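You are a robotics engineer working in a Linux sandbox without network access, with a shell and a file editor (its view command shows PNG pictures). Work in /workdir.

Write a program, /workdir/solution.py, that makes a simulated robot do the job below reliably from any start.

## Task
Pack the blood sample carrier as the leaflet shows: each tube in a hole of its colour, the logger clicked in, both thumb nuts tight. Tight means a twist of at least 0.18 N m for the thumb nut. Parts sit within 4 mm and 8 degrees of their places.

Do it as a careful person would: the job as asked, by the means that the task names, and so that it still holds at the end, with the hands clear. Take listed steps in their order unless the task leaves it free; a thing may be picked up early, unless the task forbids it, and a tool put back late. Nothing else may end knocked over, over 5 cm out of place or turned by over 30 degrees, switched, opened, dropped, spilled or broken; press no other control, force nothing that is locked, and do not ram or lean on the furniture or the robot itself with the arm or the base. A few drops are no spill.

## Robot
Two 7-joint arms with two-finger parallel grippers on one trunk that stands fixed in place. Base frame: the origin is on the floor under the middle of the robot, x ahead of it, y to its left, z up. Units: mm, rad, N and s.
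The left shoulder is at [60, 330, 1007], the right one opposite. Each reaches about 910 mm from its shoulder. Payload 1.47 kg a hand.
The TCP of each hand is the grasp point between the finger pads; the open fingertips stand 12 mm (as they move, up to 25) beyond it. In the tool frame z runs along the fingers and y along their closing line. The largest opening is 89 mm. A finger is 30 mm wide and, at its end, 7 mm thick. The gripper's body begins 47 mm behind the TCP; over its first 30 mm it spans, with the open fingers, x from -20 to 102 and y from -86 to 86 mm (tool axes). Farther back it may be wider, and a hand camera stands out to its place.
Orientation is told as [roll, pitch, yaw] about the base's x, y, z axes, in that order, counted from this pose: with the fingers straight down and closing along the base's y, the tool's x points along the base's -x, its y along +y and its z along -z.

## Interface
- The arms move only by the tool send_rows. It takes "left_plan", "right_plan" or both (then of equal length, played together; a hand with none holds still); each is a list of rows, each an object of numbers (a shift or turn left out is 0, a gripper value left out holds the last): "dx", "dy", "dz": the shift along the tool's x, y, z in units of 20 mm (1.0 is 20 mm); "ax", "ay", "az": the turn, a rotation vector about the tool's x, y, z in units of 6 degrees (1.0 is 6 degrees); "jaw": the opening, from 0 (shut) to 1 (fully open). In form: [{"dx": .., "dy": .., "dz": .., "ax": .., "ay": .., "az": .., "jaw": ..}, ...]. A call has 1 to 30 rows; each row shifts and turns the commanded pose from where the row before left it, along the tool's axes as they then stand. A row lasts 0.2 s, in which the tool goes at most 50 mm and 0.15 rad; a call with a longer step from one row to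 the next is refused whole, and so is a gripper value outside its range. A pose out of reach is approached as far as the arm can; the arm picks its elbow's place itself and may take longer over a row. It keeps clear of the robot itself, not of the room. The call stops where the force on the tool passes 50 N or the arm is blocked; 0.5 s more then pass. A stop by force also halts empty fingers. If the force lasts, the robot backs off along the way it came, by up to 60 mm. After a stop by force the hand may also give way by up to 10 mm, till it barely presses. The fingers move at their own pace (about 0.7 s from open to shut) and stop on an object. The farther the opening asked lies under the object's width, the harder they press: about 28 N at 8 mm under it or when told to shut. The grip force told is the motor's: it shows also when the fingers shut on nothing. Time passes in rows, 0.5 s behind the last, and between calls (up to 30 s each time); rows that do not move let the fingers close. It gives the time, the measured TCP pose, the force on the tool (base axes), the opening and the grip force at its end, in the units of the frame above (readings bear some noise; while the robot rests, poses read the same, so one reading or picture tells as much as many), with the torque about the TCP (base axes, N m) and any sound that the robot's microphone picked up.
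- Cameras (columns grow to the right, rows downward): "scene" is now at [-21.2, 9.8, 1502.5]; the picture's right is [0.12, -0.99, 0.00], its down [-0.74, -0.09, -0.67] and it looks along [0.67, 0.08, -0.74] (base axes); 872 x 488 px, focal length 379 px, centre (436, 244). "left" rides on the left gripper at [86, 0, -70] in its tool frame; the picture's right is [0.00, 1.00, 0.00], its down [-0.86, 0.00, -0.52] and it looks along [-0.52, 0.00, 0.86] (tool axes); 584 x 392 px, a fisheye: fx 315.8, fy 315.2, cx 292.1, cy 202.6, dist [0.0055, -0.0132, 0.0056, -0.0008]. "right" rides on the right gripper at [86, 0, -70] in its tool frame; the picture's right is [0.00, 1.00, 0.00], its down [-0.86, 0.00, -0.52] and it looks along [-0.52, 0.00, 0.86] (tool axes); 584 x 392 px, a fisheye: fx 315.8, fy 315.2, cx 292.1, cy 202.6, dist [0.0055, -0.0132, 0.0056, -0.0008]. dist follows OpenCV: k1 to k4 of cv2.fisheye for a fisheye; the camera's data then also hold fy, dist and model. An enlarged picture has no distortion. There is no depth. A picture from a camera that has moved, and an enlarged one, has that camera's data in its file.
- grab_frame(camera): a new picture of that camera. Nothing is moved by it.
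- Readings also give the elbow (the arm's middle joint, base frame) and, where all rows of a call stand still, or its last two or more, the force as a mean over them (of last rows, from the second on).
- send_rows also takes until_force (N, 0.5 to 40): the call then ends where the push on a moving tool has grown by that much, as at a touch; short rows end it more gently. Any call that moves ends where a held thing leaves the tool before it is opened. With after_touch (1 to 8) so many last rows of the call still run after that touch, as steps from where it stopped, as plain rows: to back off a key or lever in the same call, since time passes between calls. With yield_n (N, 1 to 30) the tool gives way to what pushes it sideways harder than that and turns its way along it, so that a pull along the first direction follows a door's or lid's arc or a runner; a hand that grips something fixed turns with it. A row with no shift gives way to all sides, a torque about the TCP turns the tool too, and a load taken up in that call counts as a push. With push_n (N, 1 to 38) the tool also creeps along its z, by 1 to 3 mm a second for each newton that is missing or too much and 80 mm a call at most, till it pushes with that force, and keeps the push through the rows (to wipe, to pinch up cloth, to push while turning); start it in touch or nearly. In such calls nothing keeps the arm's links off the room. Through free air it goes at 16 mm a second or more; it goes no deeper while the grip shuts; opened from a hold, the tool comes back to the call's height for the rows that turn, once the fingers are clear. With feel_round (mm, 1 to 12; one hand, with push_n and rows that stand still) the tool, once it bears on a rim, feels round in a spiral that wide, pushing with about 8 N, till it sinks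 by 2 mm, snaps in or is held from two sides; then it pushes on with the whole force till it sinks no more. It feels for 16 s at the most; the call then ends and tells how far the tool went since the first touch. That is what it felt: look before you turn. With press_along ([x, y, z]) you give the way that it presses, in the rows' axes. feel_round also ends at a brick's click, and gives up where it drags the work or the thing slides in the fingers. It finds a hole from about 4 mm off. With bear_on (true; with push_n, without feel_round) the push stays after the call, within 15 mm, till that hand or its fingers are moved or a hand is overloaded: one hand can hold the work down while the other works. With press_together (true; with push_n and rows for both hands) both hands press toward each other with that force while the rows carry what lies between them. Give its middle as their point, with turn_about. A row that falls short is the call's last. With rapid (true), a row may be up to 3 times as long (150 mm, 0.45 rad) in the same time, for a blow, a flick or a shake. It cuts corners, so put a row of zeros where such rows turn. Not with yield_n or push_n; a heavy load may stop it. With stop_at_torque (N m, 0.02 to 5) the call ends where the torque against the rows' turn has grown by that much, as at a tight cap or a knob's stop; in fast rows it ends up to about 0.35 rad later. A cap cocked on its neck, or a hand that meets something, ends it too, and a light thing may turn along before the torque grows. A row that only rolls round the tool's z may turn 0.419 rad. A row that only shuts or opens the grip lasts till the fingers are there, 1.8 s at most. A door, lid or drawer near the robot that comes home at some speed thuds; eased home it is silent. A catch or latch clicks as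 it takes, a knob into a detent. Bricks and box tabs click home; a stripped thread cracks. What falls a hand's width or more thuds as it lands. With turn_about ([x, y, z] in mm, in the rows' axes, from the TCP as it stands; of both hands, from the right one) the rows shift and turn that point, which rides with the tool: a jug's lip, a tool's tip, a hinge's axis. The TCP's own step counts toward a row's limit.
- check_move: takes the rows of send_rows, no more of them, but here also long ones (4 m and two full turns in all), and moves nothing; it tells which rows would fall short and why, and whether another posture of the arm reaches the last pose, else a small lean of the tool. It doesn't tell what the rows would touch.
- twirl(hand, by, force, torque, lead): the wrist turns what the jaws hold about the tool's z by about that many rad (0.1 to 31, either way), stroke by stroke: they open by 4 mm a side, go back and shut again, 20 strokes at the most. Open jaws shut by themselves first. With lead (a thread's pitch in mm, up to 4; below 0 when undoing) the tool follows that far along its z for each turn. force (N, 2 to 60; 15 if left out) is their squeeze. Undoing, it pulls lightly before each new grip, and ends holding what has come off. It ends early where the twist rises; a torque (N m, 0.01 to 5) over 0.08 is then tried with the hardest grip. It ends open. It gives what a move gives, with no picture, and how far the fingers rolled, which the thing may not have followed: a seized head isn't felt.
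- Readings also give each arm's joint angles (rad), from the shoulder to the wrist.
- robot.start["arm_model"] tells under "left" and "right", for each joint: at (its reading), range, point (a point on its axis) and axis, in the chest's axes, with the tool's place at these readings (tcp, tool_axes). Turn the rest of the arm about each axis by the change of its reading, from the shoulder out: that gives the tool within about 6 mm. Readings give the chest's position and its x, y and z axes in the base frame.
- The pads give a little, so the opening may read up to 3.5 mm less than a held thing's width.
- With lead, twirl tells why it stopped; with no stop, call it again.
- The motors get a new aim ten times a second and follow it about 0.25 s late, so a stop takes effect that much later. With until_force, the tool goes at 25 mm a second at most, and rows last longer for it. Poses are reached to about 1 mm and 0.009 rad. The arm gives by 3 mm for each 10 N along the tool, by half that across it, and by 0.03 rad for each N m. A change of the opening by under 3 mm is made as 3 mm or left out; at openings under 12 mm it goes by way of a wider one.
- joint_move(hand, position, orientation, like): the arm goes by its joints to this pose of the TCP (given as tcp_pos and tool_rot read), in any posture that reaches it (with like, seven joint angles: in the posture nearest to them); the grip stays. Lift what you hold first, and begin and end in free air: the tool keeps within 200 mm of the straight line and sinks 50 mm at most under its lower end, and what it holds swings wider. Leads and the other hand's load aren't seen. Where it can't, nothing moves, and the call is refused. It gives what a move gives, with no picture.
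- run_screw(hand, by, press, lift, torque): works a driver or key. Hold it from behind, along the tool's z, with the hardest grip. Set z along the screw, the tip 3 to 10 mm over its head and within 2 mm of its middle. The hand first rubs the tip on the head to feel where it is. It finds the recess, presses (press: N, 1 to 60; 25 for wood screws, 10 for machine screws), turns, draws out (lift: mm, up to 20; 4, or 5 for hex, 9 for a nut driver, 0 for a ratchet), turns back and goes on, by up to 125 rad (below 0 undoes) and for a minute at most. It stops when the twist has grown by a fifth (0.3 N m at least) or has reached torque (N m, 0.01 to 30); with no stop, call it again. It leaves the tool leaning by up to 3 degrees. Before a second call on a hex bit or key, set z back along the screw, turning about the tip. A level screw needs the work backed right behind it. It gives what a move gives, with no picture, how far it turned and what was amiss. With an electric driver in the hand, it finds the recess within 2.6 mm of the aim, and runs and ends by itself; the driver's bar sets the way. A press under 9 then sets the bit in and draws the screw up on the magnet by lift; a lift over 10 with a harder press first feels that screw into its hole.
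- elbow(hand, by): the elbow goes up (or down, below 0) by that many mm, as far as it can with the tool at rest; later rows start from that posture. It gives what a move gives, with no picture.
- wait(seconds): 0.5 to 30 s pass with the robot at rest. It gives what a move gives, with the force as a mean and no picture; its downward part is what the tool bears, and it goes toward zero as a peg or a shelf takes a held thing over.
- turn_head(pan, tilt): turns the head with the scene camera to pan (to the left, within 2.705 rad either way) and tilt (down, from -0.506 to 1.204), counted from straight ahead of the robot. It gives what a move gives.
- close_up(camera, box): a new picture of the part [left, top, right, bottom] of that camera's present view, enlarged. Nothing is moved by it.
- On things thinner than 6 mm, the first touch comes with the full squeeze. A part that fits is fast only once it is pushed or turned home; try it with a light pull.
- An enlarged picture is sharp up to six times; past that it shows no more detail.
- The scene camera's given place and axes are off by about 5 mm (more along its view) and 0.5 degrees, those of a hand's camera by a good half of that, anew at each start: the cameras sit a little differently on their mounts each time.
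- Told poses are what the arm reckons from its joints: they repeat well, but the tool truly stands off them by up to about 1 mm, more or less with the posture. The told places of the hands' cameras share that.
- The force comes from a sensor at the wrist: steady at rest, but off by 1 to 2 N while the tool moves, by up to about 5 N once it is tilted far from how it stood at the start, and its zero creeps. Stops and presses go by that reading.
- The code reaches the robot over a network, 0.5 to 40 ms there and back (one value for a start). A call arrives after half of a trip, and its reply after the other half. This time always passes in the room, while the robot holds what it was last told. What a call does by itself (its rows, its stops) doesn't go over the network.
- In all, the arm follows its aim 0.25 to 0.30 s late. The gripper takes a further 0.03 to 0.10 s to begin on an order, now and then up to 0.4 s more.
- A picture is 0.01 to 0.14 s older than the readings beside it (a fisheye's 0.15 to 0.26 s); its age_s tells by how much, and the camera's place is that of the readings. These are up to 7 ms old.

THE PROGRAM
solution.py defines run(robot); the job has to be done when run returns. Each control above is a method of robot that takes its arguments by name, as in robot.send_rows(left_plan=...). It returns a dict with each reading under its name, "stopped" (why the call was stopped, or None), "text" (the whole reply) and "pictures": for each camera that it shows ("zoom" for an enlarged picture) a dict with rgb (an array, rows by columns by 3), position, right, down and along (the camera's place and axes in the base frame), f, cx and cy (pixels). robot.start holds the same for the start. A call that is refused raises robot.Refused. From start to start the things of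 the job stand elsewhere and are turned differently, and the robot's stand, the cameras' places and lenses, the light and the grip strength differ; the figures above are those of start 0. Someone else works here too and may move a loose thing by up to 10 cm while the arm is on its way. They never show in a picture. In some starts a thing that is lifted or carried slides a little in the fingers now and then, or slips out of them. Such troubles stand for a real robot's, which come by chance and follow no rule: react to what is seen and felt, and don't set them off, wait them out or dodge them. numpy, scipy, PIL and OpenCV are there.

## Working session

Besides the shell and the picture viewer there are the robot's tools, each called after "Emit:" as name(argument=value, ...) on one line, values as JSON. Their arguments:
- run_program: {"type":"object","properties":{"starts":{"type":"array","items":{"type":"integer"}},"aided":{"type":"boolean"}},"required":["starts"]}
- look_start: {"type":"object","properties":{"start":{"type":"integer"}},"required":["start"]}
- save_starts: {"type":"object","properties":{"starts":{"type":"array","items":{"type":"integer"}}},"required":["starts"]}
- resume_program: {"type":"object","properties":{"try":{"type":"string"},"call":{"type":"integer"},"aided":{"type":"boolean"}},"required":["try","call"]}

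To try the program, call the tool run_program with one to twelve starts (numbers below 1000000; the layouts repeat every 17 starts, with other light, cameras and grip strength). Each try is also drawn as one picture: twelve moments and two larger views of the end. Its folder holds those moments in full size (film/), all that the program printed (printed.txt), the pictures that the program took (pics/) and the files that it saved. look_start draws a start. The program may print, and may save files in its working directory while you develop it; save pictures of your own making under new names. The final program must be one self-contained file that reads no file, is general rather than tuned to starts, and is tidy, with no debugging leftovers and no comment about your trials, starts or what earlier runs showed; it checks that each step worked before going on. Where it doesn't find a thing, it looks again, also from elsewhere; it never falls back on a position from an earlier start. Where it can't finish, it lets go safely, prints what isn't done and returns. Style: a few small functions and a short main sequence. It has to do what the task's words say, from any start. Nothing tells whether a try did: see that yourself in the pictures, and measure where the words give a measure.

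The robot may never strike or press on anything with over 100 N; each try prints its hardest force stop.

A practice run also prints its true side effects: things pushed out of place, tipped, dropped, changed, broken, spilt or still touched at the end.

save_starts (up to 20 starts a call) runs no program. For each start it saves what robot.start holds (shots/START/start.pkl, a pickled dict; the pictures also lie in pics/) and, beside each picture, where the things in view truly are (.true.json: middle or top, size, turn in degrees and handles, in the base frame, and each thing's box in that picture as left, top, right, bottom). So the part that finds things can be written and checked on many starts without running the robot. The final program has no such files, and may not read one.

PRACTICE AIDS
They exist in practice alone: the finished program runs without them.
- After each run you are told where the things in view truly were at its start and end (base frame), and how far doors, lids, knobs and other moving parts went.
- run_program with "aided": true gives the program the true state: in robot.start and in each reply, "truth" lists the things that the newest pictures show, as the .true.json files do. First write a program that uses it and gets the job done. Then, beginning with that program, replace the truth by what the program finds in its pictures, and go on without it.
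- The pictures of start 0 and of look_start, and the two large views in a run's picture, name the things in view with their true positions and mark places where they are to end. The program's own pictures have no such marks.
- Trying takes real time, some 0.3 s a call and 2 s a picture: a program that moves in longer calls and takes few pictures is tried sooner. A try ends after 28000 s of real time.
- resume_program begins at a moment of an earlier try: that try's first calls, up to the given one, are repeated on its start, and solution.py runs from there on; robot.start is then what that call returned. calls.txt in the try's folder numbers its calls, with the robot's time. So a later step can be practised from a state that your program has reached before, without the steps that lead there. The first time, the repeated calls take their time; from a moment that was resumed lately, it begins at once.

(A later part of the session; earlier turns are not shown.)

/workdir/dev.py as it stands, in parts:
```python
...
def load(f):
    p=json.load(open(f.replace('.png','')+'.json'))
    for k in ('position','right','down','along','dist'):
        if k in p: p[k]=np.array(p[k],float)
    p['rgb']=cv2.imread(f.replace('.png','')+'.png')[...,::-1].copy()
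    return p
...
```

View /workdir/m.png

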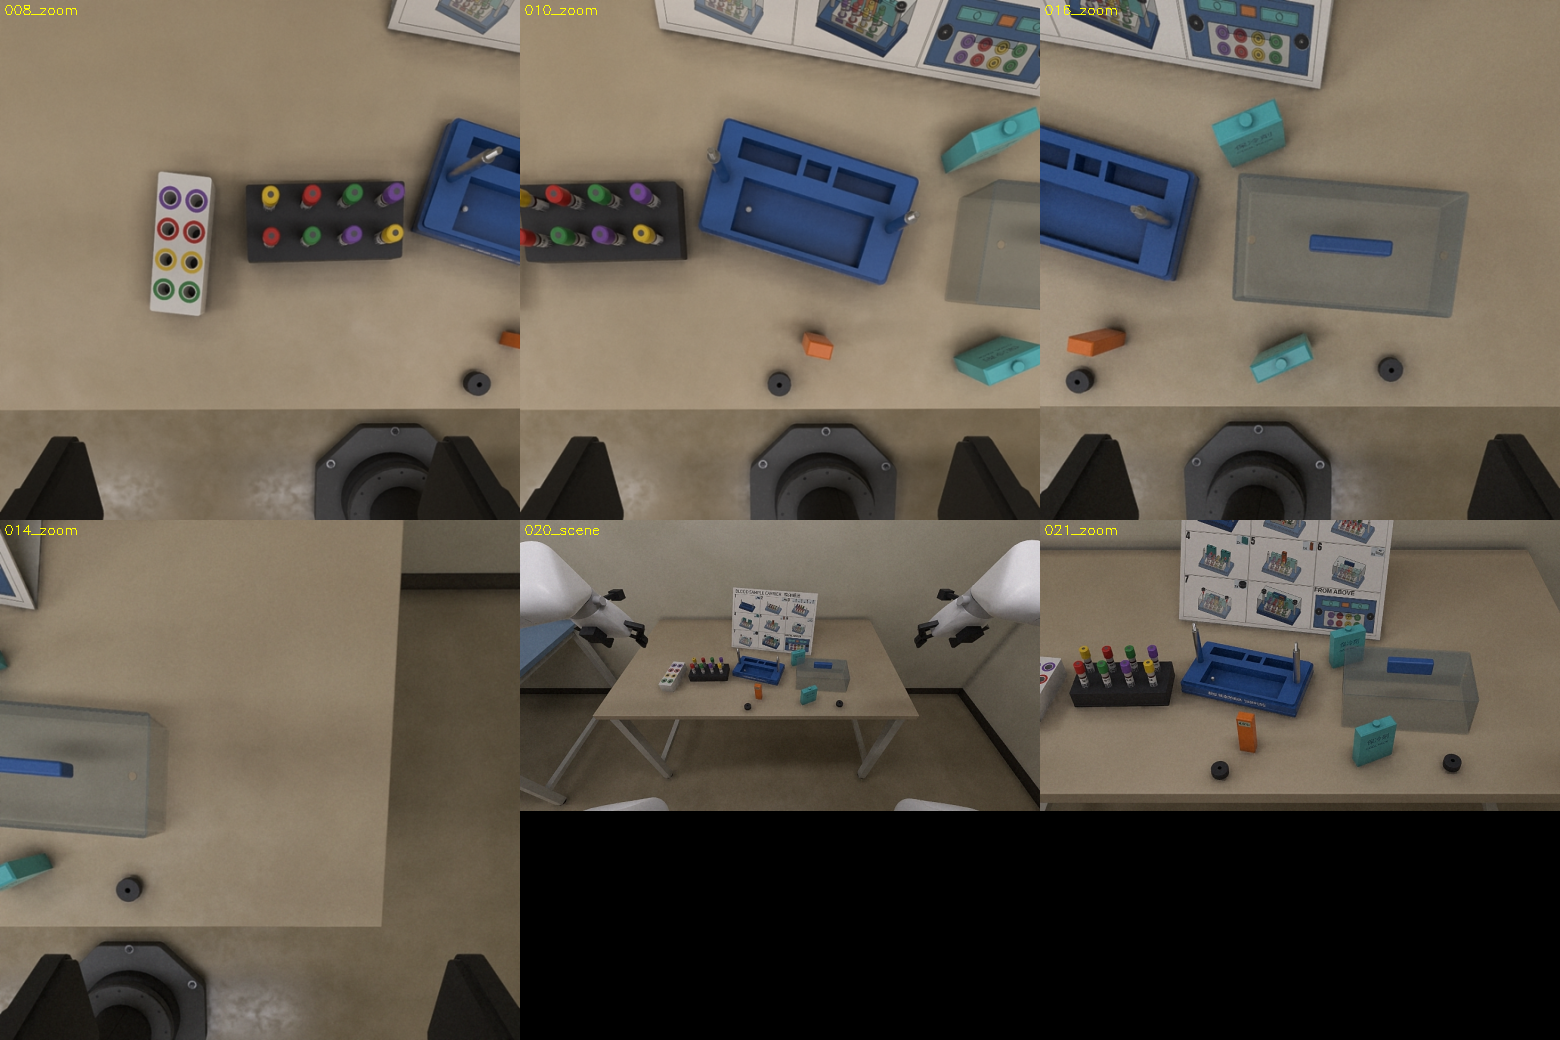

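```bash
mkdir -p /workdir/src && cd /workdir && python3 - <<'E'
import pickle
d=pickle.load(open('shots/0/start.pkl','rb'))
print(d.keys())
for h in ('left','right'): print(d['arm_model'][h]['range'])
E
cat > src/plan0.py <<'E'
import numpy as np, json, sys, time
from scipy.spatial.transform import Rotation as Rot
inv=np.linalg.inv
def pose(x=0,y=0,z=0,yaw=0):
    c,s=np.cos(yaw),np.sin(yaw)
    return np.array([[c,-s,0,x],[s,c,0,y],[0,0,1,z],[0,0,0,1.]])
def ap(T,P): return P@T[:3,:3].T+T[:3,3]
def tool(psi,lean):
    T=np.eye(4);T[:3,:3]=Rot.from_euler('ZY',[psi,-lean]).as_matrix()@np.diag([1.,-1,-1]);return T
def box(lx,ly,top,x=0,y=0,bot=0,s=6):
    g=np.stack(np.meshgrid(*[np.linspace(a,b,int(np.ceil((b-a)/s))+1) for a,b in((x-lx/2,x+lx/2),(y-ly/2,y+ly/2),(bot,top))]),-1).reshape(-1,3)
    return g[(abs(g[:,0]-x)>lx/2-.1)|(abs(g[:,1]-y)>ly/2-.1)|(g[:,2]>top-.1)]
def cyl(r,top,x=0,y=0,bot=0):
    a=np.arange(12)*np.pi/6
    return np.array([[x+r*np.cos(t),y+r*np.sin(t),z] for z in np.linspace(bot,top,int((top-bot)/6)+2) for t in a])
SH={'carrier':np.vstack([box(220,120,31,s=8)]+[cyl(r,t,x,0,b) for x in(-94,94) for r,t,b in((6,108,31),(3,126,108))]),
 'rack':box(146,56,42),'tube':np.vstack([cyl(8,84,bot=66),cyl(6.5,66)]),'pack':np.vstack([box(64,20,80),cyl(6,88,bot=80)]),
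 'logger':box(26,16,84),'lid':np.vstack([box(220,120,87,s=8),box(76,14,113,bot=87)]),'nut':cyl(14,18),'stand':box(170,80,36,s=8)}
def ext(w): return 25-max(w-15,0)**2/420
def hand_boxes(w):
    e=ext(w);h=w/2;s=55+.3*w
    return np.array([[-15,15,h,h+7,e-40,e],[-9,9,h,h+13.5,e-45,e-8],[-15,15,0,(h+13.5+s)/2,-32,e-38],[-17,17,0,s,-77,-32],
      [-20,28,0,52,-80,-47],[-40,40,0,52,-160,-80],[0,108,0,20,-110,-60],[-55,55,0,55,-310,-160]])
def clearance(T,w,cloud,floor):
    B=hand_boxes(w);P=ap(inv(T),cloud);P[:,1]=abs(P[:,1])
    P=P[(P[:,1]<110)&(P[:,0]>-75)&(P[:,0]<130)&(P[:,2]<45)]
    lo,hi=B[:,::2],B[:,1::2]
    low=T[2,3]+np.minimum(lo*T[2,:3],hi*T[2,:3]).sum(1).min()-floor
    if not len(P): return min(low+3,20)
    d=np.maximum(np.maximum(lo[:,None]-P,P-hi[:,None]),0)
    return min(np.sqrt((d*d).sum(2).min()),low+3,20)
SHO={'left':np.array([60,330,1007.]),'right':np.array([60,-330,1007.])}
def stretch(h,T,up=0):
    d=SHO[h]-(T[:3,3]+[0,0,up]-246.9*T[:3,2]);a=d@T[:3,2]
    return np.hypot(a,np.sqrt(d@d-a*a)-76)
def twist(h,T):
    d=T[:3,3]-246.9*T[:3,2]-SHO[h]
    psi=np.arctan2(T[0,1],-T[1,1])
    return (psi-np.arctan2(d[1],d[0])+np.pi)%(2*np.pi)-np.pi
# (heading, width, top, depth, shifts, extra opening)
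GR={'rack':[(0,56,42,17,(-30,-15,0,15,30),14)],'tube':[(0,16,84,14,(0,),4),(np.pi/2,16,84,12,(0,),4)],
 'pack':[(0,20,80,22,(-18,0,18),10),(np.pi/2,64,80,16,(-5,0,5),8)],'logger':[(0,16,84,16,(0,),8),(np.pi/2,26,84,16,(0,),8)],
 'lid':[(0,14,113,22,(-15,0,15),14),(np.pi/2,76,113,21,(0,),12)]}
def grips(kind):
    out=[]
    for head,w,top,depth,shifts,extra in GR[kind]:
        for flip in (0,np.pi):
            for lean in np.radians(np.arange(-40,61,5)):
                for s in shifts:
                    T=tool(head+flip,lean); d=np.array([np.cos(head),np.sin(head),0])
                    tipz=top-depth+15*abs(np.sin(lean))
                    mid=np.array([0,0,(top+tipz)/2])+s*d
                    tip=mid+T[:3,2]*min((top-tipz)/2/np.cos(lean),10); tip[2]=tipz
                    T[:3,3]=tip-ext(w)*T[:3,2]
                    out.append(dict(G=T,w=w,open=w+extra,lean=round(np.degrees(lean)),s=s,head=round(np.degrees(head+flip))))
    return out
LIM=float(sys.argv[1]) if len(sys.argv)>1 else 638
HOV=float(sys.argv[2]) if len(sys.argv)>2 else 135
SHIFT=float(sys.argv[3]) if len(sys.argv)>3 else 0
def ok(h,T,g,cloud,up):
    if abs(twist(h,T))>2.5: return None
    st=max(stretch(h,T),stretch(h,T,up))
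    if st>LIM: return None
    c=clearance(T,g['open'],cloud,740)
    return (c,st) if c>2 else None
def cost(g,*r): return (g['lean']/30)**2*(2 if g['lean']<0 else 1)+(g['s']/25)**2+sum(8/c+max(st-600,0)/30 for c,st in r)
for n in range(17):
    th=json.load(open(f'shots/{n}/pics/000_scene.true.json'))['things']
    W=[]
    for t in th:
        k=[k for k in('lid','carrier','rack','tube','pack','logger','nut') if k in t['name']][0]
        W.append(dict(kind=k,name=t['name'],T=pose(*t['centre'][:2],t['foot_top_z'][0],np.radians(t['yaw']))))
    tb=np.array([w['T'][:2,3] for w in W if w['kind']=='tube']);u=np.linalg.svd(tb-tb.mean(0))[2][0]
    W.append(dict(kind='stand',name='stand',T=pose(*tb.mean(0),740,np.arctan2(u[1],u[0]))))
    C=W[0]['T']; C[0,3]-=SHIFT; line=[]
    get=lambda k:[w for w in W if w['kind']==k]
    jobs=[(get('rack')[0],C@pose(0,-22,10))]
    for i,c in enumerate(('purple','red','yellow','green')):
        for t,y in zip([w for w in get('tube') if c in w['name']],(-8,-36)): jobs.append((t,C@pose(-48+32*i,y,14)))
    jobs+=[(p,C@pose(x,34,10)) for p,x in zip(get('pack'),(-53,53))]+[(get('logger')[0],C@pose(0,34,10)),(get('lid')[0],C@pose(0,0,24))]
    for w,goal in jobs:
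        cloud=np.vstack([ap(o['T'],SH[o['kind']]) for o in W if o is not w]);k=w['kind']
        syms={'tube':np.arange(12)*np.pi/6,'pack':(0,np.pi),'lid':(0,np.pi)}.get(k,(0,))
        best=None;pl=None;pk=False
        for h in SHO:
            for g in grips(k):
                b=ok(h,goal@g['G'],g,cloud,740+HOV-goal[2,3] if k!='lid' else 740+135-goal[2,3])
                if b and (pl is None or cost(g,b)<pl[0]): pl=(cost(g,b),h,g,b)
                if not b: continue
                for s in syms:
                    a=ok(h,w['T']@pose(yaw=s)@g['G'],g,cloud,740+HOV-w['T'][2,3])
                    if a and (best is None or cost(g,a,b)<best[0]): best=(cost(g,a,b),h,g,b,a)
                    if a and k=='tube': break
        r=best or pl
        line.append(k[:2]+':'+('' if best else 'RELAY ' if pl else 'NONE')+(f"{r[1][0]}{r[2]['lean']}"+('' if k=='tube' else f"/w{r[2]['w']}/c{r[3][0]:.0f}") if r else ''))
        w['T']=goal
    print(n,C[:2,3],' '.join(line),flush=True)
E
time python3 src/plan0.py 640 135
```

```text
dict_keys(['stopped', 'text', 't', 'left_tcp_pos', 'left_tool_rot', 'left_ft_force', 'left_moment', 'left_width', 'left_grip_force', 'left_joint angles', 'left_elbow', 'right_tcp_pos', 'right_tool_rot', 'right_ft_force', 'right_moment', 'right_width', 'right_grip_force', 'right_joint angles', 'right_elbow', 'chest position', 'chest axes', 'head pan, tilt', 'pictures', 'arm_model'])
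[[-3.05433, 3.05433], [-2.02458, 2.05949], [-3.05433, 3.05433], [-0.05236, 3.15905], [-3.05433, 3.05433], [-1.65806, 3.10669], [-3.05433, 3.05433]]
[[-3.05433, 3.05433], [-2.02458, 2.05949], [-3.05433, 3.05433], [-0.05236, 3.15905], [-3.05433, 3.05433], [-1.65806, 3.10669], [-3.05433, 3.05433]]
0 [732. 102.] ra:l10/w56/c7 tu:l25 tu:l10 tu:l35 tu:l35 tu:r45 tu:l40 tu:l40 tu:l40 pa:RELAY l15/w64/c7 pa:l15/w64/c7 lo:r45/w16/c2 li:l40/w76/c20
1 [702. -89.] ra:l25/w56/c8 tu:l25 tu:l20 tu:r40 tu:l35 tu:r25 tu:l40 tu:r25 tu:l40 pa:r15/w64/c7 pa:r10/w64/c11 lo:r20/w16/c5 li:r15/w76/c20
2 [696.  58.] ra:l10/w56/c7 tu:l5 tu:l0 tu:l10 tu:l40 tu:l15 tu:l40 tu:l25 tu:RELAY r60 pa:l0/w64/c18 pa:l35/w64/c19 lo:l5/w16/c6 li:r25/w14/c17
3 [714.   9.] ra:l20/w56/c8 tu:l25 tu:l15 tu:l25 tu:l35 tu:r40 tu:l40 tu:l35 tu:l40 pa:l20/w64/c3 pa:r15/w64/c7 lo:r40/w16/c3 li:r25/w76/c20
4 [665. -26.] ra:l10/w56/c7 tu:l15 tu:l10 tu:l25 tu:l35 tu:l30 tu:l40 tu:l25 tu:l40 pa:r15/w64/c7 pa:r10/w64/c11 lo:l20/w16/c5 li:r10/w76/c20
5 [710.   8.] ra:l20/w56/c8 tu:l20 tu:l10 tu:l25 tu:l35 tu:l20 tu:l40 tu:l30 tu:l40 pa:l30/w20/c6 pa:r20/w64/c3 lo:l30/w16/c4 li:r25/w76/c20
6 [682.  46.] ra:l10/w56/c7 tu:l15 tu:l5 tu:l15 tu:l35 tu:l10 tu:l40 tu:l25 tu:l40 pa:l15/w20/c6 pa:RELAY r15/w64/c7 lo:l20/w16/c5 li:r25/w76/c20
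7 [697. -26.] ra:l20/w56/c8 tu:l25 tu:l20 tu:l35 tu:l35 tu:r35 tu:l40 tu:l40 tu:l40 pa:r25/w20/c5 pa:r15/w64/c7 lo:r25/w16/c4 li:r20/w76/c20
8 [612. -96.] ra:r30/w56/c7 tu:l10 tu:l5 tu:l15 tu:l35 tu:l20 tu:l40 tu:l25 tu:l40 pa:r5/w64/c15 pa:r0/w64/c18 lo:r20/w16/c5 li:r20/w14/c17
9 [696. 102.] ra:l10/w56/c7 tu:l5 tu:l10 tu:l5 tu:l35 tu:l15 tu:l40 tu:l20 tu:l40 pa:l10/w64/c11 pa:l20/w64/c3 lo:l20/w16/c5 li:r30/w76/c20
10 [719. -94.] ra:RELAY r10/w56/c7 tu:l30 tu:l20 tu:l35 tu:l35 tu:r30 tu:l40 tu:l40 tu:l40 pa:r30/w20/c3 pa:r15/w64/c7 lo:r20/w16/c5 li:r15/w76/c20
11 [ 675. -106.] ra:r15/w56/c7 tu:r30 tu:l15 tu:l30 tu:l35 tu:r30 tu:l40 tu:r25 tu:l40 pa:r15/w64/c7 pa:r10/w64/c11 lo:r10/w16/c6 li:r5/w76/c20
12 [660.  27.] ra:l10/w56/c7 tu:l5 tu:l5 tu:l10 tu:l35 tu:l15 tu:l40 tu:l20 tu:l40 pa:l20/w64/c3 pa:r15/w64/c7 lo:l15/w16/c5 li:r20/w76/c20
13 [697. -50.] ra:l25/w56/c8 tu:r45 tu:RELAY r20 tu:l40 tu:l40 tu:l30 tu:l45 tu:l15 tu:NONE pa:r5/w64/c18 pa:r5/w64/c18 lo:r0/w16/c6 li:r15/w76/c20
14 [675.  87.] ra:l10/w56/c7 tu:l15 tu:l20 tu:l15 tu:l35 tu:l15 tu:l40 tu:l20 tu:l40 pa:l10/w64/c11 pa:l15/w64/c7 lo:l10/w16/c6 li:r30/w76/c20
15 [730. -61.] ra:RELAY r20/w56/c8 tu:l25 tu:l20 tu:l35 tu:l40 tu:r40 tu:l40 tu:l40 tu:l40 pa:r30/w20/c3 pa:r15/w64/c7 lo:r25/w16/c4 li:r30/w14/c17
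16 [725.  94.] ra:l10/w56/c7 tu:l25 tu:l10 tu:l25 tu:l35 tu:l25 tu:l40 tu:l30 tu:l40 pa:l15/w64/c7 pa:RELAY l20/w64/c3 lo:NONE li:r40/w76/c20
real	0m10.157s
user	0m10.020s
sys	0m0.268s
```

```bash
cd /workdir && python3 - <<'E'
s=open('src/plan0.py').read()
head=s[:s.index("LIM=float")].replace("import numpy as np, json, sys, time","import numpy as np, json, sys, time")
head=head.replace("'tube':[(0,16,84,14,(0,),4),(np.pi/2,16,84,12,(0,),4)]","'tube':[(0,16,84,14,(0,),4)]")
body='''
LIM=640;HOV=135
def ok(h,T,g,cloud,up):
    if abs(twist(h,T))>2.5: return None
    st=max(stretch(h,T),stretch(h,T,up))
    if st>LIM: return None
    c=clearance(T,g['open'],cloud,740)
    return (c,st) if c>2 else None
def cost(g,*r): return (g['lean']/30)**2*(2 if g['lean']<0 else 1)+(g['s']/25)**2+sum(8/c+max(st-600,0)/30 for c,st in r)
R0=np.diag([-1.,1,-1])
def up(T,dz): return pose(z=dz)@T
def at(T,z): return up(T,z-T[2,3])
def mk(p,psi,lean): return pose(*p)@tool(psi,lean)
class Arm:
    def __init__(s,robot,h): s.r=robot;s.h=h;s.last=robot.start;s.aim=s.pose();s.side=1 if h=='left' else -1
    def pose(s):
        T=pose(*s.last[s.h+'_tcp_pos']);T[:3,:3]=Rot.from_euler('xyz',s.last[s.h+'_tool_rot']).as_matrix()@R0;return T
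    def call(s,name,**kw):
        o=getattr(s.r,name)(**kw)
        if 'left_tcp_pos' in o:
            s.last=o
            ex=[l for l in o['text'].split('\\n') if l.split(':')[0] not in o]
            if ex or o['stopped']: print('   >>',name,o['stopped'],ex)
            if 'commanded pose is now' in o['text']: s.aim=s.pose()
        return o
    def show(s,tag):
        o=s.last;h=s.h;print(tag,o['t'],o[h+'_tcp_pos'],'err',(s.pose()[:3,3]-s.aim[:3,3]).round(1),Rot.from_matrix(s.pose()[:3,:3]@s.aim[:3,:3].T).as_rotvec().round(3),'F',o[h+'_ft_force'],'M',o[h+'_moment'],'w',o[h+'_width'],o[h+'_grip_force'])
    def azimuth(s,T):
        d=T[:3,3]-246.9*T[:3,2]-SHO[s.h];return np.arctan2(d[1],d[0])+twist(s.h,T)
    def path(s,A,B,step):
        a,b=s.azimuth(A),s.azimuth(B)
        Qa,Qb=[(pose(yaw=-p)@T)[:3,:3] for p,T in((a,A),(b,B))];rv=Rot.from_matrix(Qa.T@Qb).as_rotvec()
        n=int(np.ceil(max(np.linalg.norm(B[:3,3]-A[:3,3])/step,(abs(b-a)+np.linalg.norm(rv))/.14,1e-3)));out=[]
        for t in np.arange(1,n+1)/n:
            T=pose(*(A[:3,3]*(1-t)+B[:3,3]*t),a*(1-t)+b*t);T[:3,:3]=T[:3,:3]@Qa@Rot.from_rotvec(rv*t).as_matrix()
            while t<1 and stretch(s.h,T)>LIM+1:
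                d=(SHO[s.h]-T[:3,3])[:2];T[:2,3]+=d/np.linalg.norm(d)
            out.append(T)
        return out
    def rows(s,poses):
        rows=[]
        for T in poses:
            D=inv(s.aim)@T;v=np.r_[D[:3,3]/20,np.degrees(Rot.from_matrix(D[:3,:3]).as_rotvec())/6]
            rows.append(dict(zip(('dx','dy','dz','ax','ay','az'),map(float,v))));s.aim=T
        return rows
    def go(s,*ways,step=36,jaw=None,rest=0,**kw):
        P=[s.aim]
        for W in ways: P+=s.path(P[-1],W,step)
        P=P[1:]+[P[-1]]*rest
        for i in range(0,len(P),30):
            rows=s.rows(P[i:i+30])
            if jaw is not None: rows[0]['jaw']=jaw/89
            o=s.call('send_rows',**{s.h+'_plan':rows},**kw)
            if 'commanded pose is now' in o['text']: return False
        return True
    def jaw(s,w): s.go(jaw=w,rest=2)
    def park(s): s.go(at(s.aim,max(s.aim[2,3],1000)),mk((480,430*s.side,1120),0,.36))
    def snap(s,box=None):
        s.go(rest=2)
        return s.call('close_up',camera=s.h,box=box) if box else s.call('grab_frame',camera=s.h)
def truth(o,*names):
    for t in o['truth']:
        if any(n in t['name'] for n in names): print('      T',t['name'],t['centre'],t['yaw'],t['tilt'],t['foot_top_z'])
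def world(robot):
    W=[]
    for t in robot.start['truth']:
        k=[k for k in('lid','carrier','rack','tube','pack','logger','nut') if k in t['name']][0]
        W.append(dict(kind=k,name=t['name'],T=pose(*t['centre'][:2],t['foot_top_z'][0],np.radians(t['yaw']))))
    tb=np.array([w['T'][:2,3] for w in W if w['kind']=='tube']);u=np.linalg.svd(tb-tb.mean(0))[2][0]
    W.append(dict(kind='stand',name='stand',T=pose(*tb.mean(0),740,np.arctan2(u[1],u[0]))))
    return W
def plan(W,w,goal,drop=0):
    cloud=np.vstack([ap(o['T'],SH[o['kind']]) for o in W if o is not w]);k=w['kind']
    syms={'tube':np.arange(12)*np.pi/6,'nut':np.arange(12)*np.pi/6,'pack':(0,np.pi),'lid':(0,np.pi)}.get(k,(0,))
    best=None
    for h in SHO:
        for g in grips(k):
            b=ok(h,up(goal,drop)@g['G'],g,cloud,740+HOV-goal[2,3]-drop)
            if not b: continue
            for s in syms:
                P=w['T']@pose(yaw=s)@g['G']
                a=ok(h,P,g,cloud,740+HOV-w['T'][2,3])
                if a:
                    c=cost(g,a,b)+.3*twist(h,P)**2+.3*twist(h,goal@g['G'])**2
                    if best is None or c<best[0]: best=(c,h,g,P)
    return best[1:]
def transfer(arms,W,w,goal,drop=0,entry=25,force=8):
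    h,g,P=plan(W,w,goal,drop);a=arms[h];Q=goal@g['G']
    print('==',w['name'],h,g['lean'],g['w'],g['head'],g['s'])
    for o in arms.values():
        if o is not a and o.aim[2,3]<1110: o.park()
    z=740+HOV+g['G'][2,3]
    a.go(at(a.aim,max(a.aim[2,3],z)),at(P,z),jaw=g['open']+12);a.snap([146,40,438,332])
    a.go(up(P,30),jaw=g['open']);a.go(P,step=15,rest=1);a.show(' at')
    a.jaw(max(g['w']-10,0));a.show(' gripped')
    a.go(at(P,z),at(Q,z),up(Q,entry+10));o=a.snap([110,20,474,384]);a.show(' hover');truth(o,w['name'],'sample carrier')
    a.go(up(Q,drop-2 if drop else -6),step=5,until_force=force);a.show(' down');print('   left',a.pose()[2,3]-Q[2,3])
    a.jaw(g['open']);a.show(' open')
    a.go(at(a.aim,z));o=a.snap([146,40,438,332]);truth(o,w['name'],'sample carrier')
    w['T']=goal
    return a
def run(robot):
    arms={h:Arm(robot,h) for h in SHO};W=world(robot)
    for a in arms.values():
        T=a.aim.copy();T[:3,3]=(420,430*a.side,1100);a.go(T)
        a.aim=mk((480,430*a.side,1120),0,.36)
        a.call('joint_move',hand=a.h,position=a.aim[:3,3].tolist(),orientation=Rot.from_matrix(a.aim[:3,:3]@R0).as_euler('xyz').tolist(),like=[0,.2,0,1.9,0,1.2,0])
    print(robot.check_move(left_plan=[{'dx':10.0},{'az':30.0},{'az':5.0}]))
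    C=W[0]['T'];get=lambda k:[w for w in W if w['kind']==k]
    transfer(arms,W,get('rack')[0],C@pose(0,-22,10))
    for i,c in enumerate(('purple','red','yellow','green')):
        for t,y in zip([w for w in get('tube') if c in w['name']],(-8,-36)): transfer(arms,W,t,C@pose(-48+32*i,y,14),drop=9,entry=40)
    for p,x in zip(get('pack'),(-53,53)): transfer(arms,W,p,C@pose(x,34,10))
    transfer(arms,W,get('logger')[0],C@pose(0,34,10))
'''
open('src/phys.py','w').write(head+body)
open('solution.py','w').write(head+body)
E
```

```text
(no output)
```

Emit:
run_program(starts=[12], aided=true)

```text
start 12: the program ran to its end; ended at 271 s after 177 calls; force stops 0; side effects: none; picture: runs/010_start12/film.png
truly, at the start (base frame, mm): sample carrier middle [660.0, 27.0, 803.0], turned -91.0 degrees; white tube rack middle [549.0, 295.0, 761.0], turned -91.0 degrees; carrier lid middle [753.0, -288.0, 796.0], turned 148.0 degrees; purple sample tube middle [661.0, 255.0, 788.0], turned -79.0 degrees; purple sample tube middle [706.0, 222.0, 788.0], turned -79.0 degrees; red sample tube middle [646.0, 333.0, 788.0], turned -29.0 degrees; red sample tube middle [691.0, 301.0, 788.0], turned -29.0 degrees; yellow sample tube middle [669.0, 215.0, 788.0], turned -104.0 degrees; yellow sample tube middle [684.0, 340.0, 788.0], turned -104.0 degrees; green sample tube middle [654.0, 294.0, 788.0], turned -54.0 degrees; green sample tube middle [699.0, 262.0, 788.0], turned -54.0 degrees; cool pack middle [797.0, 126.0, 784.0], turned -96.0 degrees; cool pack middle [546.0, -140.0, 784.0], turned -140.0 degrees; temperature logger middle [563.0, 147.0, 782.0], turned -75.0 degrees; thumb nut middle [522.0, -245.0, 749.0], turned -57.0 degrees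; thumb nut middle [550.0, 59.0, 749.0], turned -142.0 degrees
truly, at the end (base frame, mm): sample carrier middle [660.0, 27.0, 803.0], turned -91.0 degrees; white tube rack middle [638.0, 26.0, 783.0], turned -91.0 degrees; carrier lid middle [753.0, -288.0, 796.0], turned 148.0 degrees; purple sample tube middle [661.0, 255.0, 788.0], turned -79.0 degrees; purple sample tube middle [706.0, 222.0, 788.0], turned -79.0 degrees; red sample tube middle [646.0, 333.0, 788.0], turned -29.0 degrees; red sample tube middle [691.0, 301.0, 788.0], turned -29.0 degrees; yellow sample tube middle [669.0, 215.0, 788.0], turned -104.0 degrees; yellow sample tube middle [684.0, 340.0, 788.0], turned -104.0 degrees; green sample tube middle [654.0, 294.0, 788.0], turned -54.0 degrees; green sample tube middle [699.0, 262.0, 788.0], turned -54.0 degrees; cool pack middle [797.0, 126.0, 784.0], turned -96.0 degrees; cool pack middle [692.0, -29.0, 799.0], turned -90.0 degrees; temperature logger middle [563.0, 147.0, 782.0], turned -75.0 degrees; thumb nut middle [522.0, -245.0, 749.0], turned -57.0 degrees; thumb nut middle [550.0, 59.0, 749.0], turned -142.0 degrees
 F [0.3, -0.2, -0.1] M [0.04, 0.04, 0.03] w 71.5 0.0
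      T sample carrier [660.0, 27.0, 803.0] -91.0 0 [740.0, 866.0]
      T cool pack [797.0, 126.0, 784.0] -96.0 0 [740.0, 828.0]
      T cool pack [546.0, -140.0, 784.0] -140.0 0 [740.0, 828.0]
== cool pack right 15 64 90 5
 at 236.2 [546.4, -140.3, 826.4] err [-0.6  1.  -0.1] [ 0.004  0.001 -0.003] F [-0.3, 0.2, 0.3] M [-0.03, -0.02, 0.01] w 72.0 0.2
 gripped 237.4 [546.4, -140.3, 826.6] err [-0.6  1.   0.1] [ 0.005  0.    -0.003] F [-0.3, 0.5, 0.6] M [-0.07, -0.03, 0.0] w 64.1 23.6
 hover 241.8 [694.9, -26.1, 872.2] err [0.2 0.5 0.7] [ 0.002 -0.002 -0.004] F [-0.3, 0.2, -0.7] M [-0.02, -0.02, 0.0] w 64.1 23.4
      T sample carrier [660.0, 27.0, 803.0] -91.0 0 [740.0, 866.0]
      T cool pack [797.0, 126.0, 784.0] -96.0 0 [740.0, 828.0]
      T cool pack [694.0, -26.0, 829.0] -91.0 0 [785.0, 874.0]
   >> send_rows stopped in row 6 (right hand): the force on the tool changed by as much as was asked; the commanded pose now lies on the row's line, as far along as the tool got []
 down 243.6 [694.3, -25.3, 856.0] err [-0.4  1.3 25.5] [ 0.002  0.002 -0.002] F [-0.6, 0.0, -0.8] M [-0.04, 0.12, 0.03] w 64.1 23.5
   left 19.49144463985465
 open 244.8 [694.7, -25.3, 856.8] err [-0.   1.3 26.3] [ 0.002  0.002 -0.002] F [-0.2, 0.1, 0.1] M [-0.03, -0.02, 0.0] w 72.5 0.1
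      T sample carrier [660.0, 27.0, 803.0] -91.0 0 [740.0, 866.0]
      T cool pack [797.0, 126.0, 784.0] -96.0 0 [740.0, 828.0]
      T cool pack [692.0, -29.0, 799.0] -90.0 6 [752.0, 846.0]
== temperature logger left 15 16 0 0
 at 258.1 [561.1, 152.7, 861.3] err [-0.6  1.  25.3] [ 0.006  0.004 -0.002] F [0.6, -0.4, 0.2] M [0.08, 0.09, -0.01] w 23.5 0.1
 gripped 259.2 [561.0, 151.7, 861.5] err [-0.7  0.  25.5] [ 0.006  0.004 -0.002] F [0.5, -0.4, 0.2] M [0.06, 0.06, 0.0] w 5.5 0.0
 hover 264.8 [693.3, 31.5, 904.6] err [-0.8  0.2 23.6] [0.007 0.002 0.003] F [0.5, -0.5, 0.2] M [0.08, 0.06, 0.0] w 5.5 0.0
      T sample carrier [660.0, 27.0, 803.0] -91.0 0 [740.0, 866.0]
      T temperature logger [563.0, 147.0, 782.0] -75.0 0 [740.0, 824.0]
 down 267.2 [692.8, 31.9, 863.9] err [-1.3  0.6 23.9] [0.007 0.002 0.003] F [0.4, -0.6, 0.3] M [0.09, 0.06, 0.01] w 5.5 0.2
   left 17.871868489631424
 open 268.4 [692.8, 31.8, 864.0] err [-1.3  0.5 24. ] [0.007 0.002 0.003] F [0.5, -0.4, 0.2] M [0.06, 0.07, 0.0] w 23.5 0.1
      T sample carrier [660.0, 27.0, 803.0] -91.0 0 [740.0, 866.0]
      T temperature logger [563.0, 147.0, 782.0] -75.0 0 [740.0, 824.0]
```

```bash
cd /workdir && head -32 runs/010_start12/printed.txt | cut -c1-900; ls runs/010_start12/pics | head -20
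```

```text
{'stopped': None, 'text': 'left hand would fall short: row 3 (row 3: joint 7 at its end (1 is at the shoulder); short by 0.0 mm and 0.262 rad; another posture of the arm reaches the last pose)', 'left hand would fall short': 'row 3 (row 3: joint 7 at its end (1 is at the shoulder); short by 0.0 mm and 0.262 rad; another posture of the arm reaches the last pose)', 'truth': [{'name': 'sample carrier', 'centre': [660.0, 27.0, 803.0], 'size': [220.0, 120.0, 126.0], 'yaw': -91.0, 'tilt': 0, 'foot_top_z': [740.0, 866.0]}, {'name': 'white tube rack', 'centre': [549.0, 295.0, 761.0], 'size': [146.0, 56.0, 42.0], 'yaw': -91.0, 'tilt': 0, 'foot_top_z': [740.0, 782.0]}, {'name': 'carrier lid', 'centre': [753.0, -288.0, 796.0], 'size': [220.0, 120.0, 113.0], 'yaw': 148.0, 'tilt': 0, 'foot_top_z': [740.0, 853.0]}, {'name': 'purple sample tube', 'centre': [661.0, 255.0, 788.0], 'size': [16.0, 16.0, 84
== white tube rack left 10 56 0 0
 at 36.3 [549.1, 297.4, 787.9] err [ 0.1  0.  -0.4] [-0.001  0.004 -0.003] F [0.1, -0.2, 0.5] M [0.06, 0.01, 0.0] w 70.1 0.1
 gripped 37.7 [549.0, 297.3, 787.7] err [-0.  -0.1 -0.6] [-0.001  0.004 -0.003] F [0.1, -0.1, 0.6] M [0.03, 0.0, 0.01] w 55.9 24.6
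 hover 42.4 [638.3, 30.1, 832.5] err [ 0.3  0.3 -0.8] [-0.001  0.    -0.   ] F [0.2, -0.2, -0.6] M [0.07, 0.03, 0.0] w 55.9 24.5
      T sample carrier [660.0, 27.0, 803.0] -91.0 0 [740.0, 866.0]
      T white tube rack [638.0, 28.0, 806.0] -91.0 0 [785.0, 827.0]
   >> send_rows stopped in row 6 (left hand): the force on the tool changed by as much as was asked; the commanded pose now lies on the row's line, as far along as the tool got []
 down 44.1 [638.5, 30.2, 819.7] err [ 0.5  0.4 27.4] [-0.  0. -0.] F [0.0, 0.0, 0.7] M [0.09, 0.01, 0.01] w 55.9 24.6
   left 21.416659302103994
 open 45.2 [638.5, 30.2, 819.7] err [ 0.5  0.4 27.4] [-0.  0. -0.] F [0.2, -0.3, 0.5] M [0.07, 0.02, 0.0] w 69.6 0.1
      T sample carrier [660.0, 27.0, 803.0] -91.0 0 [740.0, 866.0]
      T white tube rack [638.0, 26.0, 783.0] -91.0 8 [752.0, 814.0]
== purple sample tube left 5 16 0 0
 at 55.0 [659.5, 254.9, 869.6] err [ 0.1  0.2 27.4] [-0.001  0.    -0.   ] F [0.2, -0.2, 0.3] M [0.05, 0.04, 0.0] w 19.7 0.0
 gripped 56.4 [659.1, 254.9, 869.7] err [-0.3  0.2 27.5] [-0.001  0.    -0.   ] F [0.0, -0.3, 0.2] M [0.05, 0.01, 0.01] w 5.5 0.0
 hover 61.9 [652.2, 76.8, 927.7] err [-0.7  0.  27.5] [ 0.003 -0.002 -0.001] F [0.1, -0.2, 0.2] M [0.03, 0.02, 0.01] w 5.5 0.1
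      T sample carrier [660.0, 27.0, 803.0] -91.0 0 [740.0, 866.0]
      T purple sample tube [661.0, 255.0, 788.0] -79.0 0 [746.0, 830.0]
      T purple sample tube [706.0, 222.0, 788.0] -79.0 0 [746.0, 830.0]
 down 64.4 [652.5, 76.9, 883.9] err [-0.4  0.1 26.7] [ 0.003 -0.    -0.001] F [0.2, -0.4, 0.3] M [0.07, 0.04, 0.0] w 5.5 0.0
   left 33.69016829862983
 open 65.5 [652.5, 76.9, 883.9] err [-0.4  0.1 26.7] [ 0.003 -0.    -0.001] F [0.2, -0.4, 0.1] M [0.06, 0.04, 0.0] w 20.4 0.2
      T sample carrier [660.0, 27.0, 803.0] -91.0 0 [740.0, 866.0]
      T purple sample tube [661.0, 255.0, 788.0] -79.0 0 [746.0, 830.0]
      T purple sample tube [706.0, 222.0, 788.0] -79.0 0 [746.0, 830.0]
== purple sample tube left 5 16 0 0
 at 75.3 [703.7, 220.9, 869.4] err [-0.7 -0.8 27.2] [ 0.005  0.002 -0.001] F [0.1, -0.2, 0.1] M [0.03, 0.02, 0.0] w 20.4 0.1
 gripped 76.5 [703.7, 220.9, 869.4] err [-0.7 -0.8 27.2] [ 0.005  0.002 -0.001] F [0.0, -0.2, 0.1] M [0.04, 0.01, 0.0] w 4.8 0.1
 hover 81.8 [624.3, 76.5, 927.0] err [-0.6 -0.7 26.8] [ 0.001  0.001 -0.003] F [0.1, -0.4, 0.0] M [0.06, 0.02, 0.0] w 4.8 0.1
      T sample carrier [660.0, 27.0, 803.0] -91.0 0 [740.0, 866.0]
      T purple sample tube [661.0, 255.0, 788.0] -79.0 0 [746.0, 830.0]
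000_left.json
000_left.png
000_right.json
000_right.png
000_scene.json
000_scene.png
014_zoom.json
014_zoom.png
022_zoom.json
022_zoom.png
028_zoom.json
028_zoom.png
032_zoom.json
032_zoom.png
039_zoom.json
039_zoom.png
045_zoom.json
045_zoom.png
049_zoom.json
049_zoom.png
```

```bash
cd /workdir && python3 - <<'E'
s=open('src/phys.py').read()
s=s.replace("""            if 'commanded pose is now' in o['text']: s.aim=s.pose()
""","""            if 'as far along' in o['text']: s.aim=at(s.aim,s.pose()[2,3])
            elif 'commanded pose' in o['text'] or 'push_n' in kw or name=='twirl': s.aim=s.pose()
""").replace("if 'commanded pose is now' in o['text']: return False","if 'commanded pose' in o['text']: return False")
s=s.replace("    def jaw(s,w)","""    def creep(s,Q,heights):
        fix=np.eye(4)
        for z in heights:
            s.go(up(Q,z)@fix,step=15,rest=1);E=inv(s.pose())@up(Q,z);fix=fix@E
            print('     creep',z,(s.pose()[:3,3]-up(Q,z)[:3,3]).round(1),Rot.from_matrix(s.pose()[:3,:3]@Q[:3,:3].T).as_rotvec().round(3))
        return Q@fix
    def jaw(s,w)""")
s=s.replace("""    a.go(up(Q,drop-2 if drop else -6),step=5,until_force=force);a.show(' down');print('   left',a.pose()[2,3]-Q[2,3])
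""","""    Q1=a.creep(Q,[entry+5,entry,entry-2])
    a.go(up(Q1,drop-2 if drop else -6),step=5,until_force=force);a.show(' down');print('   left',a.pose()[2,3]-Q[2,3])
    if a.pose()[2,3]-Q[2,3]>drop+8:
        a.go(rest=2,push_n=10,feel_round=3,press_along=(-a.aim[2,:3]).tolist());a.show(' felt');print('   left',a.pose()[2,3]-Q[2,3])
""")
s=s.replace("    print(robot.check_move(left_plan=[{'dx':10.0},{'az':30.0},{'az':5.0}]))\n","")
s=s.replace("if any(n in t['name'] for n in names):","if any(n in t['name'] for n in names) and abs(t['centre'][1]-20)<150:")
s+='''    a=arms['left'];P=up(C@pose(0,34,10),84+ext(0)+2)@pose(yaw=np.pi/2)@tool(0,.3)
    a.go(at(P,960),jaw=0);a.go(up(P,5));a.go(up(P,-15),step=2,until_force=25);a.show('press')
    a.go(at(P,960));truth(a.snap([146,40,438,332]),'logger','sample carrier')
    transfer(arms,W,get('lid')[0],C@pose(0,0,24),entry=24)
'''
open('src/phys.py','w').write(s);open('solution.py','w').write(s)
E
```

```text
(no output)
```

Emit:
run_program(starts=[12], aided=true)

```text
start 12: the program crashed; ended at 379 s after 227 calls; force stops 0; side effects: none; picture: runs/011_start12/film.png
truly, at the start (base frame, mm): sample carrier middle [660.0, 27.0, 803.0], turned -91.0 degrees; white tube rack middle [549.0, 295.0, 761.0], turned -91.0 degrees; carrier lid middle [753.0, -288.0, 796.0], turned 148.0 degrees; purple sample tube middle [661.0, 255.0, 788.0], turned -79.0 degrees; purple sample tube middle [706.0, 222.0, 788.0], turned -79.0 degrees; red sample tube middle [646.0, 333.0, 788.0], turned -29.0 degrees; red sample tube middle [691.0, 301.0, 788.0], turned -29.0 degrees; yellow sample tube middle [669.0, 215.0, 788.0], turned -104.0 degrees; yellow sample tube middle [684.0, 340.0, 788.0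], turned -104.0 degrees; green sample tube middle [654.0, 294.0, 788.0], turned -54.0 degrees; green sample tube middle [699.0, 262.0, 788.0], turned -54.0 degrees; cool pack middle [797.0, 126.0, 784.0], turned -96.0 degrees; cool pack middle [546.0, -140.0, 784.0], turned -140.0 degrees; temperature logger middle [563.0, 147.0, 782.0], turned -75.0 degrees; thumb nut middle [522.0, -245.0, 749.0], turned -57.0 degrees; thumb nut middle [550.0, 59.0, 749.0], turned -142.0 degrees
truly, at the end (base frame, mm): sample carrier middle [660.0, 27.0, 803.0], turned -91.0 degrees; white tube rack middle [638.0, 32.0, 783.0], turned -90.0 degrees; carrier lid middle [753.0, -288.0, 796.0], turned 148.0 degrees; purple sample tube middle [652.0, 74.0, 819.0], turned 180.0 degrees; purple sample tube middle [624.0, 74.0, 819.0], turned 180.0 degrees; red sample tube middle [652.0, 43.0, 814.0], turned -113.0 degrees; red sample tube middle [624.0, 43.0, 814.0], turned -113.0 degrees; yellow sample tube middle [652.0, 11.0, 810.0], turned -180.0 degrees; yellow sample tube middle [624.0, 11.0, 810.0], turned 180.0 degrees; green sample tube middle [653.0, -21.0, 805.0], turned -158.0 degrees; green sample tube middle [624.0, -20.0, 805.0], turned -154.0 degrees; cool pack middle [695.0, 80.0, 796.0], turned -91.0 degrees; cool pack middle [694.0, -27.0, 796.0], turned -91.0 degrees; temperature logger middle [694.0, 27.0, 794.0], turned -91.0 degrees; thumb nut middle [522.0, -245.0, 749.0], turned -57.0 degrees; thumb nut middle [550.0, 59.0, 749.0], turned -142.0 degrees
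09, -0.01] w 16.1 20.9
      T sample carrier [660.0, 27.0, 803.0] -91.0 0 [740.0, 866.0]
      T temperature logger [694.0, 27.0, 828.0] -91.0 1 [786.0, 871.0]
     creep 30 [-1.1 -1.4  0.4] [-0.007 -0.002  0.002]
     creep 25 [-0.1 -0.5  0.4] [ 0.002 -0.002  0.002]
     creep 23 [-0.3  0.6  0.2] [ 0.002 -0.002 -0.007]
   >> send_rows stopped in row 4 (left hand): the force on the tool changed by as much as was asked; the commanded pose now lies on the row's line, as far along as the tool got []
 down 353.3 [695.3, 31.7, 867.6] err [-0.2 -0.7  0. ] [-0.004 -0.01  -0.009] F [0.5, -0.3, 0.3] M [0.05, 0.03, 0.0] w 16.1 20.1
   left 21.57186848963147
   >> send_rows stopped in row 2 (left hand): it sank and bears again, or is held from two sides; the commanded pose is now the measured one []
 felt 360.0 [696.2, 27.3, 849.0] err [0. 0. 0.] [0. 0. 0.] F [0.4, 0.2, 1.8] M [0.07, 0.06, 0.0] w 16.1 20.5
   left 2.971868489631447
 open 361.2 [696.5, 27.2, 847.9] err [ 0.3 -0.1 -1.1] [0. 0. 0.] F [0.5, -0.3, 0.4] M [0.05, 0.06, 0.0] w 24.0 0.0
      T sample carrier [660.0, 27.0, 803.0] -91.0 0 [740.0, 866.0]
      T temperature logger [694.0, 27.0, 795.0] -91.0 0 [753.0, 837.0]
press 372.0 [696.0, 25.6, 863.5] err [ 2.  -0.8 17.5] [-0.005 -0.009 -0.003] F [-5.8, 3.2, 22.1] M [0.11, 0.4, -0.01] w 0.0 19.1
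      T sample carrier [660.0, 27.0, 803.0] -91.0 0 [740.0, 866.0]
      T temperature logger [694.0, 27.0, 794.0] -91.0 0 [752.0, 836.0]
== carrier lid right 20 76 90 0
Traceback (most recent call last):
  File "solution.py", line 183, in run
    transfer(arms,W,get('lid')[0],C@pose(0,0,24),entry=24)
    ~~~~~~~~^^^^^^^^^^^^^^^^^^^^^^^^^^^^^^^^^^^^^^^^^^^^^^
  File "solution.py", line 156, in transfer
    a.go(at(a.aim,max(a.aim[2,3],z)),at(P,z),jaw=g['open']+12);a.snap([146,40,438,332])
    ~~~~^^^^^^^^^^^^^^^^^^^^^^^^^^^^^^^^^^^^^^^^^^^^^^^^^^^^^^
  File "solution.py", line 110, in go
    o=s.call('send_rows',**{s.h+'_plan':rows},**kw)
  File "solution.py", line 75, in call
    o=getattr(s.r,name)(**kw)
Refused: 1.1235955056179776 is not a number from 0 to 1
```

```bash
cd /workdir && grep -v "^      T" runs/011_start12/printed.txt | cut -c1-170 | grep -v "^ at\|^ open\|^ hover" | sed 's/the commanded pose.*//' | sed -n '1,24p;66,100p'; grep -n "sound\|click" -r runs/011_start12/*.txt | head; tail -22 runs/011_start12/calls.txt
```

```text
== white tube rack left 10 56 0 0
 gripped 37.4 [549.4, 297.4, 787.8] err [ 0.4  0.  -0.5] [-0.001  0.002  0.003] F [-0.3, -0.2, 2.0] M [0.18, 0.11, 0.04] w 55.9 24.5
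     creep 30 [ 0.4 -0.1 -1.2] [-0.001  0.002  0.003]
     creep 25 [-0.8  0.   0.5] [-0.     0.003 -0.006]
     creep 23 [ 0.1 -0.1  0.6] [ 0.    -0.007  0.003]
   >> send_rows stopped in row 3 (left hand): the force on the tool changed by as much as was asked; 
 down 46.3 [639.2, 29.7, 819.3] err [ 0.7 -0.1  0. ] [-0.003 -0.013  0.004] F [0.0, -0.1, 1.2] M [0.0, -0.02, 0.0] w 55.9 24.5
   left 21.016659302103903
   >> send_rows stopped in row 2 (left hand): it sank and bears again, or is held from two sides; 
 felt 52.8 [638.1, 30.7, 809.5] err [0. 0. 0.] [0. 0. 0.] F [0.0, -0.3, 0.9] M [0.03, 0.02, -0.01] w 55.9 24.4
   left 11.216659302103949
== purple sample tube left 5 16 0 0
 gripped 64.9 [659.5, 254.6, 841.9] err [ 0.1 -0.1 -0.3] [-0.001 -0.004  0.003] F [0.0, -0.1, 0.2] M [0.06, 0.0, 0.0] w 16.1 23.4
     creep 45 [-0.7 -0.1 -0.5] [ 0.001 -0.002  0.004]
     creep 40 [ 0.5 -0.1  0.3] [ 0.    -0.002 -0.005]
     creep 38 [ 0.6 -0.3  1.1] [0.001 0.001 0.005]
   >> send_rows stopped in row 6 (left hand): the force on the tool changed by as much as was asked; 
 down 75.2 [652.4, 75.5, 872.7] err [ 0.  -1.6  0. ] [-0.006 -0.003 -0.004] F [1.0, -1.5, 1.0] M [-0.01, -0.04, 0.0] w 16.1 23.6
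   left 22.490168298629897
 felt 92.4 [651.8, 76.2, 871.4] err [0. 0. 0.] [0. 0. 0.] F [-0.5, -3.9, 9.2] M [-0.11, 0.12, 0.01] w 16.1 22.9
   left 21.19016829862983
== purple sample tube left 5 16 0 0
 gripped 105.0 [706.2, 223.9, 836.2] err [ 1.8  2.2 -6. ] [ 0.003  0.003 -0.019] F [0.1, -1.7, 0.1] M [-0.02, 0.01, 0.01] w 16.1 22.4
     creep 45 [-0.5  4.  -7.4] [ 0.011  0.003 -0.02 ]
   >> send_rows stopped in row 7 (left hand): the force on the tool changed by as much as was asked; 
 down 235.3 [623.7, 11.8, 866.1] err [-0.8 -1.   0. ] [-0.007 -0.004 -0.004] F [0.0, -1.5, 0.5] M [0.1, 0.06, 0.01] w 16.1 22.4
   left 15.890168298629874
== green sample tube left 20 16 0 0
 gripped 247.0 [646.2, 293.5, 844.0] err [-0.9  0.2 -0.6] [-0.005  0.002 -0.004] F [0.6, -0.1, 0.4] M [0.02, 0.09, 0.02] w 16.1 22.4
     creep 45 [-0.3  0.6 -0. ] [-0.005  0.002  0.003]
     creep 40 [-0.4 -0.5 -0.1] [ 0.003  0.002 -0.008]
     creep 38 [0.5 0.  0.4] [ 0.    -0.003  0.001]
 down 257.4 [651.1, -15.1, 861.9] err [-0.3 -1.   2.5] [-0.008 -0.009 -0.002] F [0.9, -2.2, 2.9] M [0.12, -0.02, 0.0] w 16.1 22.2
   left 9.279619693850123
== green sample tube left 10 16 0 0
 gripped 269.4 [694.8, 262.0, 842.6] err [-0.9  0.3 -0.6] [-0.007 -0.001 -0.003] F [0.4, -0.1, 0.0] M [0.01, 0.07, 0.01] w 16.1 22.6
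     creep 45 [-0.9  0.2  0.7] [-0.001  0.002 -0.001]
     creep 40 [ 0.4 -0.2 -0. ] [-0.001  0.002 -0.001]
     creep 38 [ 0.4 -0.1  1.6] [-0.001  0.002 -0.001]
 down 279.7 [623.1, -18.4, 859.5] err [-0.3 -1.4  3.5] [-0.004 -0.001 -0.004] F [0.6, -2.0, 3.1] M [0.09, 0.09, 0.0] w 16.1 23.3
   left 8.277428290055127
== cool pack left 20 64 90 5
 gripped 292.0 [796.2, 126.4, 827.2] err [-1.2  0.4 -0.1] [-0.004  0.003 -0.002] F [0.1, 0.0, 0.0] M [0.01, 0.06, 0.01] w 64.1 23.6
     creep 30 [-1.3  0.2 -0.2] [0.001 0.002 0.   ]
     creep 25 [ 0.1 -0.1  0.5] [ 0.     0.002 -0.   ]
     creep 23 [0.3 0.3 0.4] [-0.009 -0.007  0.001]
   >> send_rows stopped in row 3 (left hand): the force on the tool changed by as much as was asked; 
 down 299.9 [696.0, 79.4, 859.2] err [-0.2  0.4  0. ] [-0.012 -0.012 -0.001] F [0.4, -0.1, -0.1] M [-0.04, 0.06, 0.0] w 64.1 23.8
   left 21.94929181262671
   >> send_rows stopped in row 2 (left hand): it sank and bears again, or is held from two sides; 
 felt 305.4 [694.0, 79.8, 839.4] err [0. 0. 0.] [0. 0. 0.] F [0.5, 0.1, 0.7] M [-0.04, 0.08, 0.01] w 64.1 23.2
   left 2.149291812626643
== cool pack right 15 64 90 5
 gripped 320.0 [546.7, -140.5, 827.1] err [-0.3  0.8  0.6] [ 0.001  0.001 -0.003] F [-0.5, 0.2, 0.3] M [-0.09, -0.07, 0.01] w 64.1 23.7
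     creep 30 [-0.   0.6  0.1] [ 0.004 -0.     0.003]
     creep 25 [-0.1 -0.1  0.1] [-0.002  0.002 -0.005]
     creep 23 [-0.2 -0.1  0.3] [-0.002 -0.    -0.005]
   >> send_rows stopped in row 6 (right hand): the force on the tool changed by as much as was asked; 
 down 329.5 [695.3, -26.2, 839.1] err [0.3 0.9 0. ] [ 0.     0.001 -0.002] F [-0.7, -0.2, -0.1] M [0.02, -0.02, 0.02] w 64.1 23.3
205 342.6 s send_rows
206 343.8 s send_rows
207 344.9 s send_rows
208 348.1 s send_rows
209 349.1 s send_rows
210 349.1 s close_up
211 350.1 s send_rows
212 351.1 s send_rows
213 352.0 s send_rows
214 353.3 s send_rows
215 360.0 s send_rows
216 361.2 s send_rows
217 362.7 s send_rows
218 363.7 s send_rows
219 363.7 s close_up
220 367.5 s send_rows
221 369.5 s send_rows
222 372.0 s send_rows
223 373.5 s send_rows
224 374.5 s send_rows
225 374.5 s close_up
226 379.2 s send_rows
```

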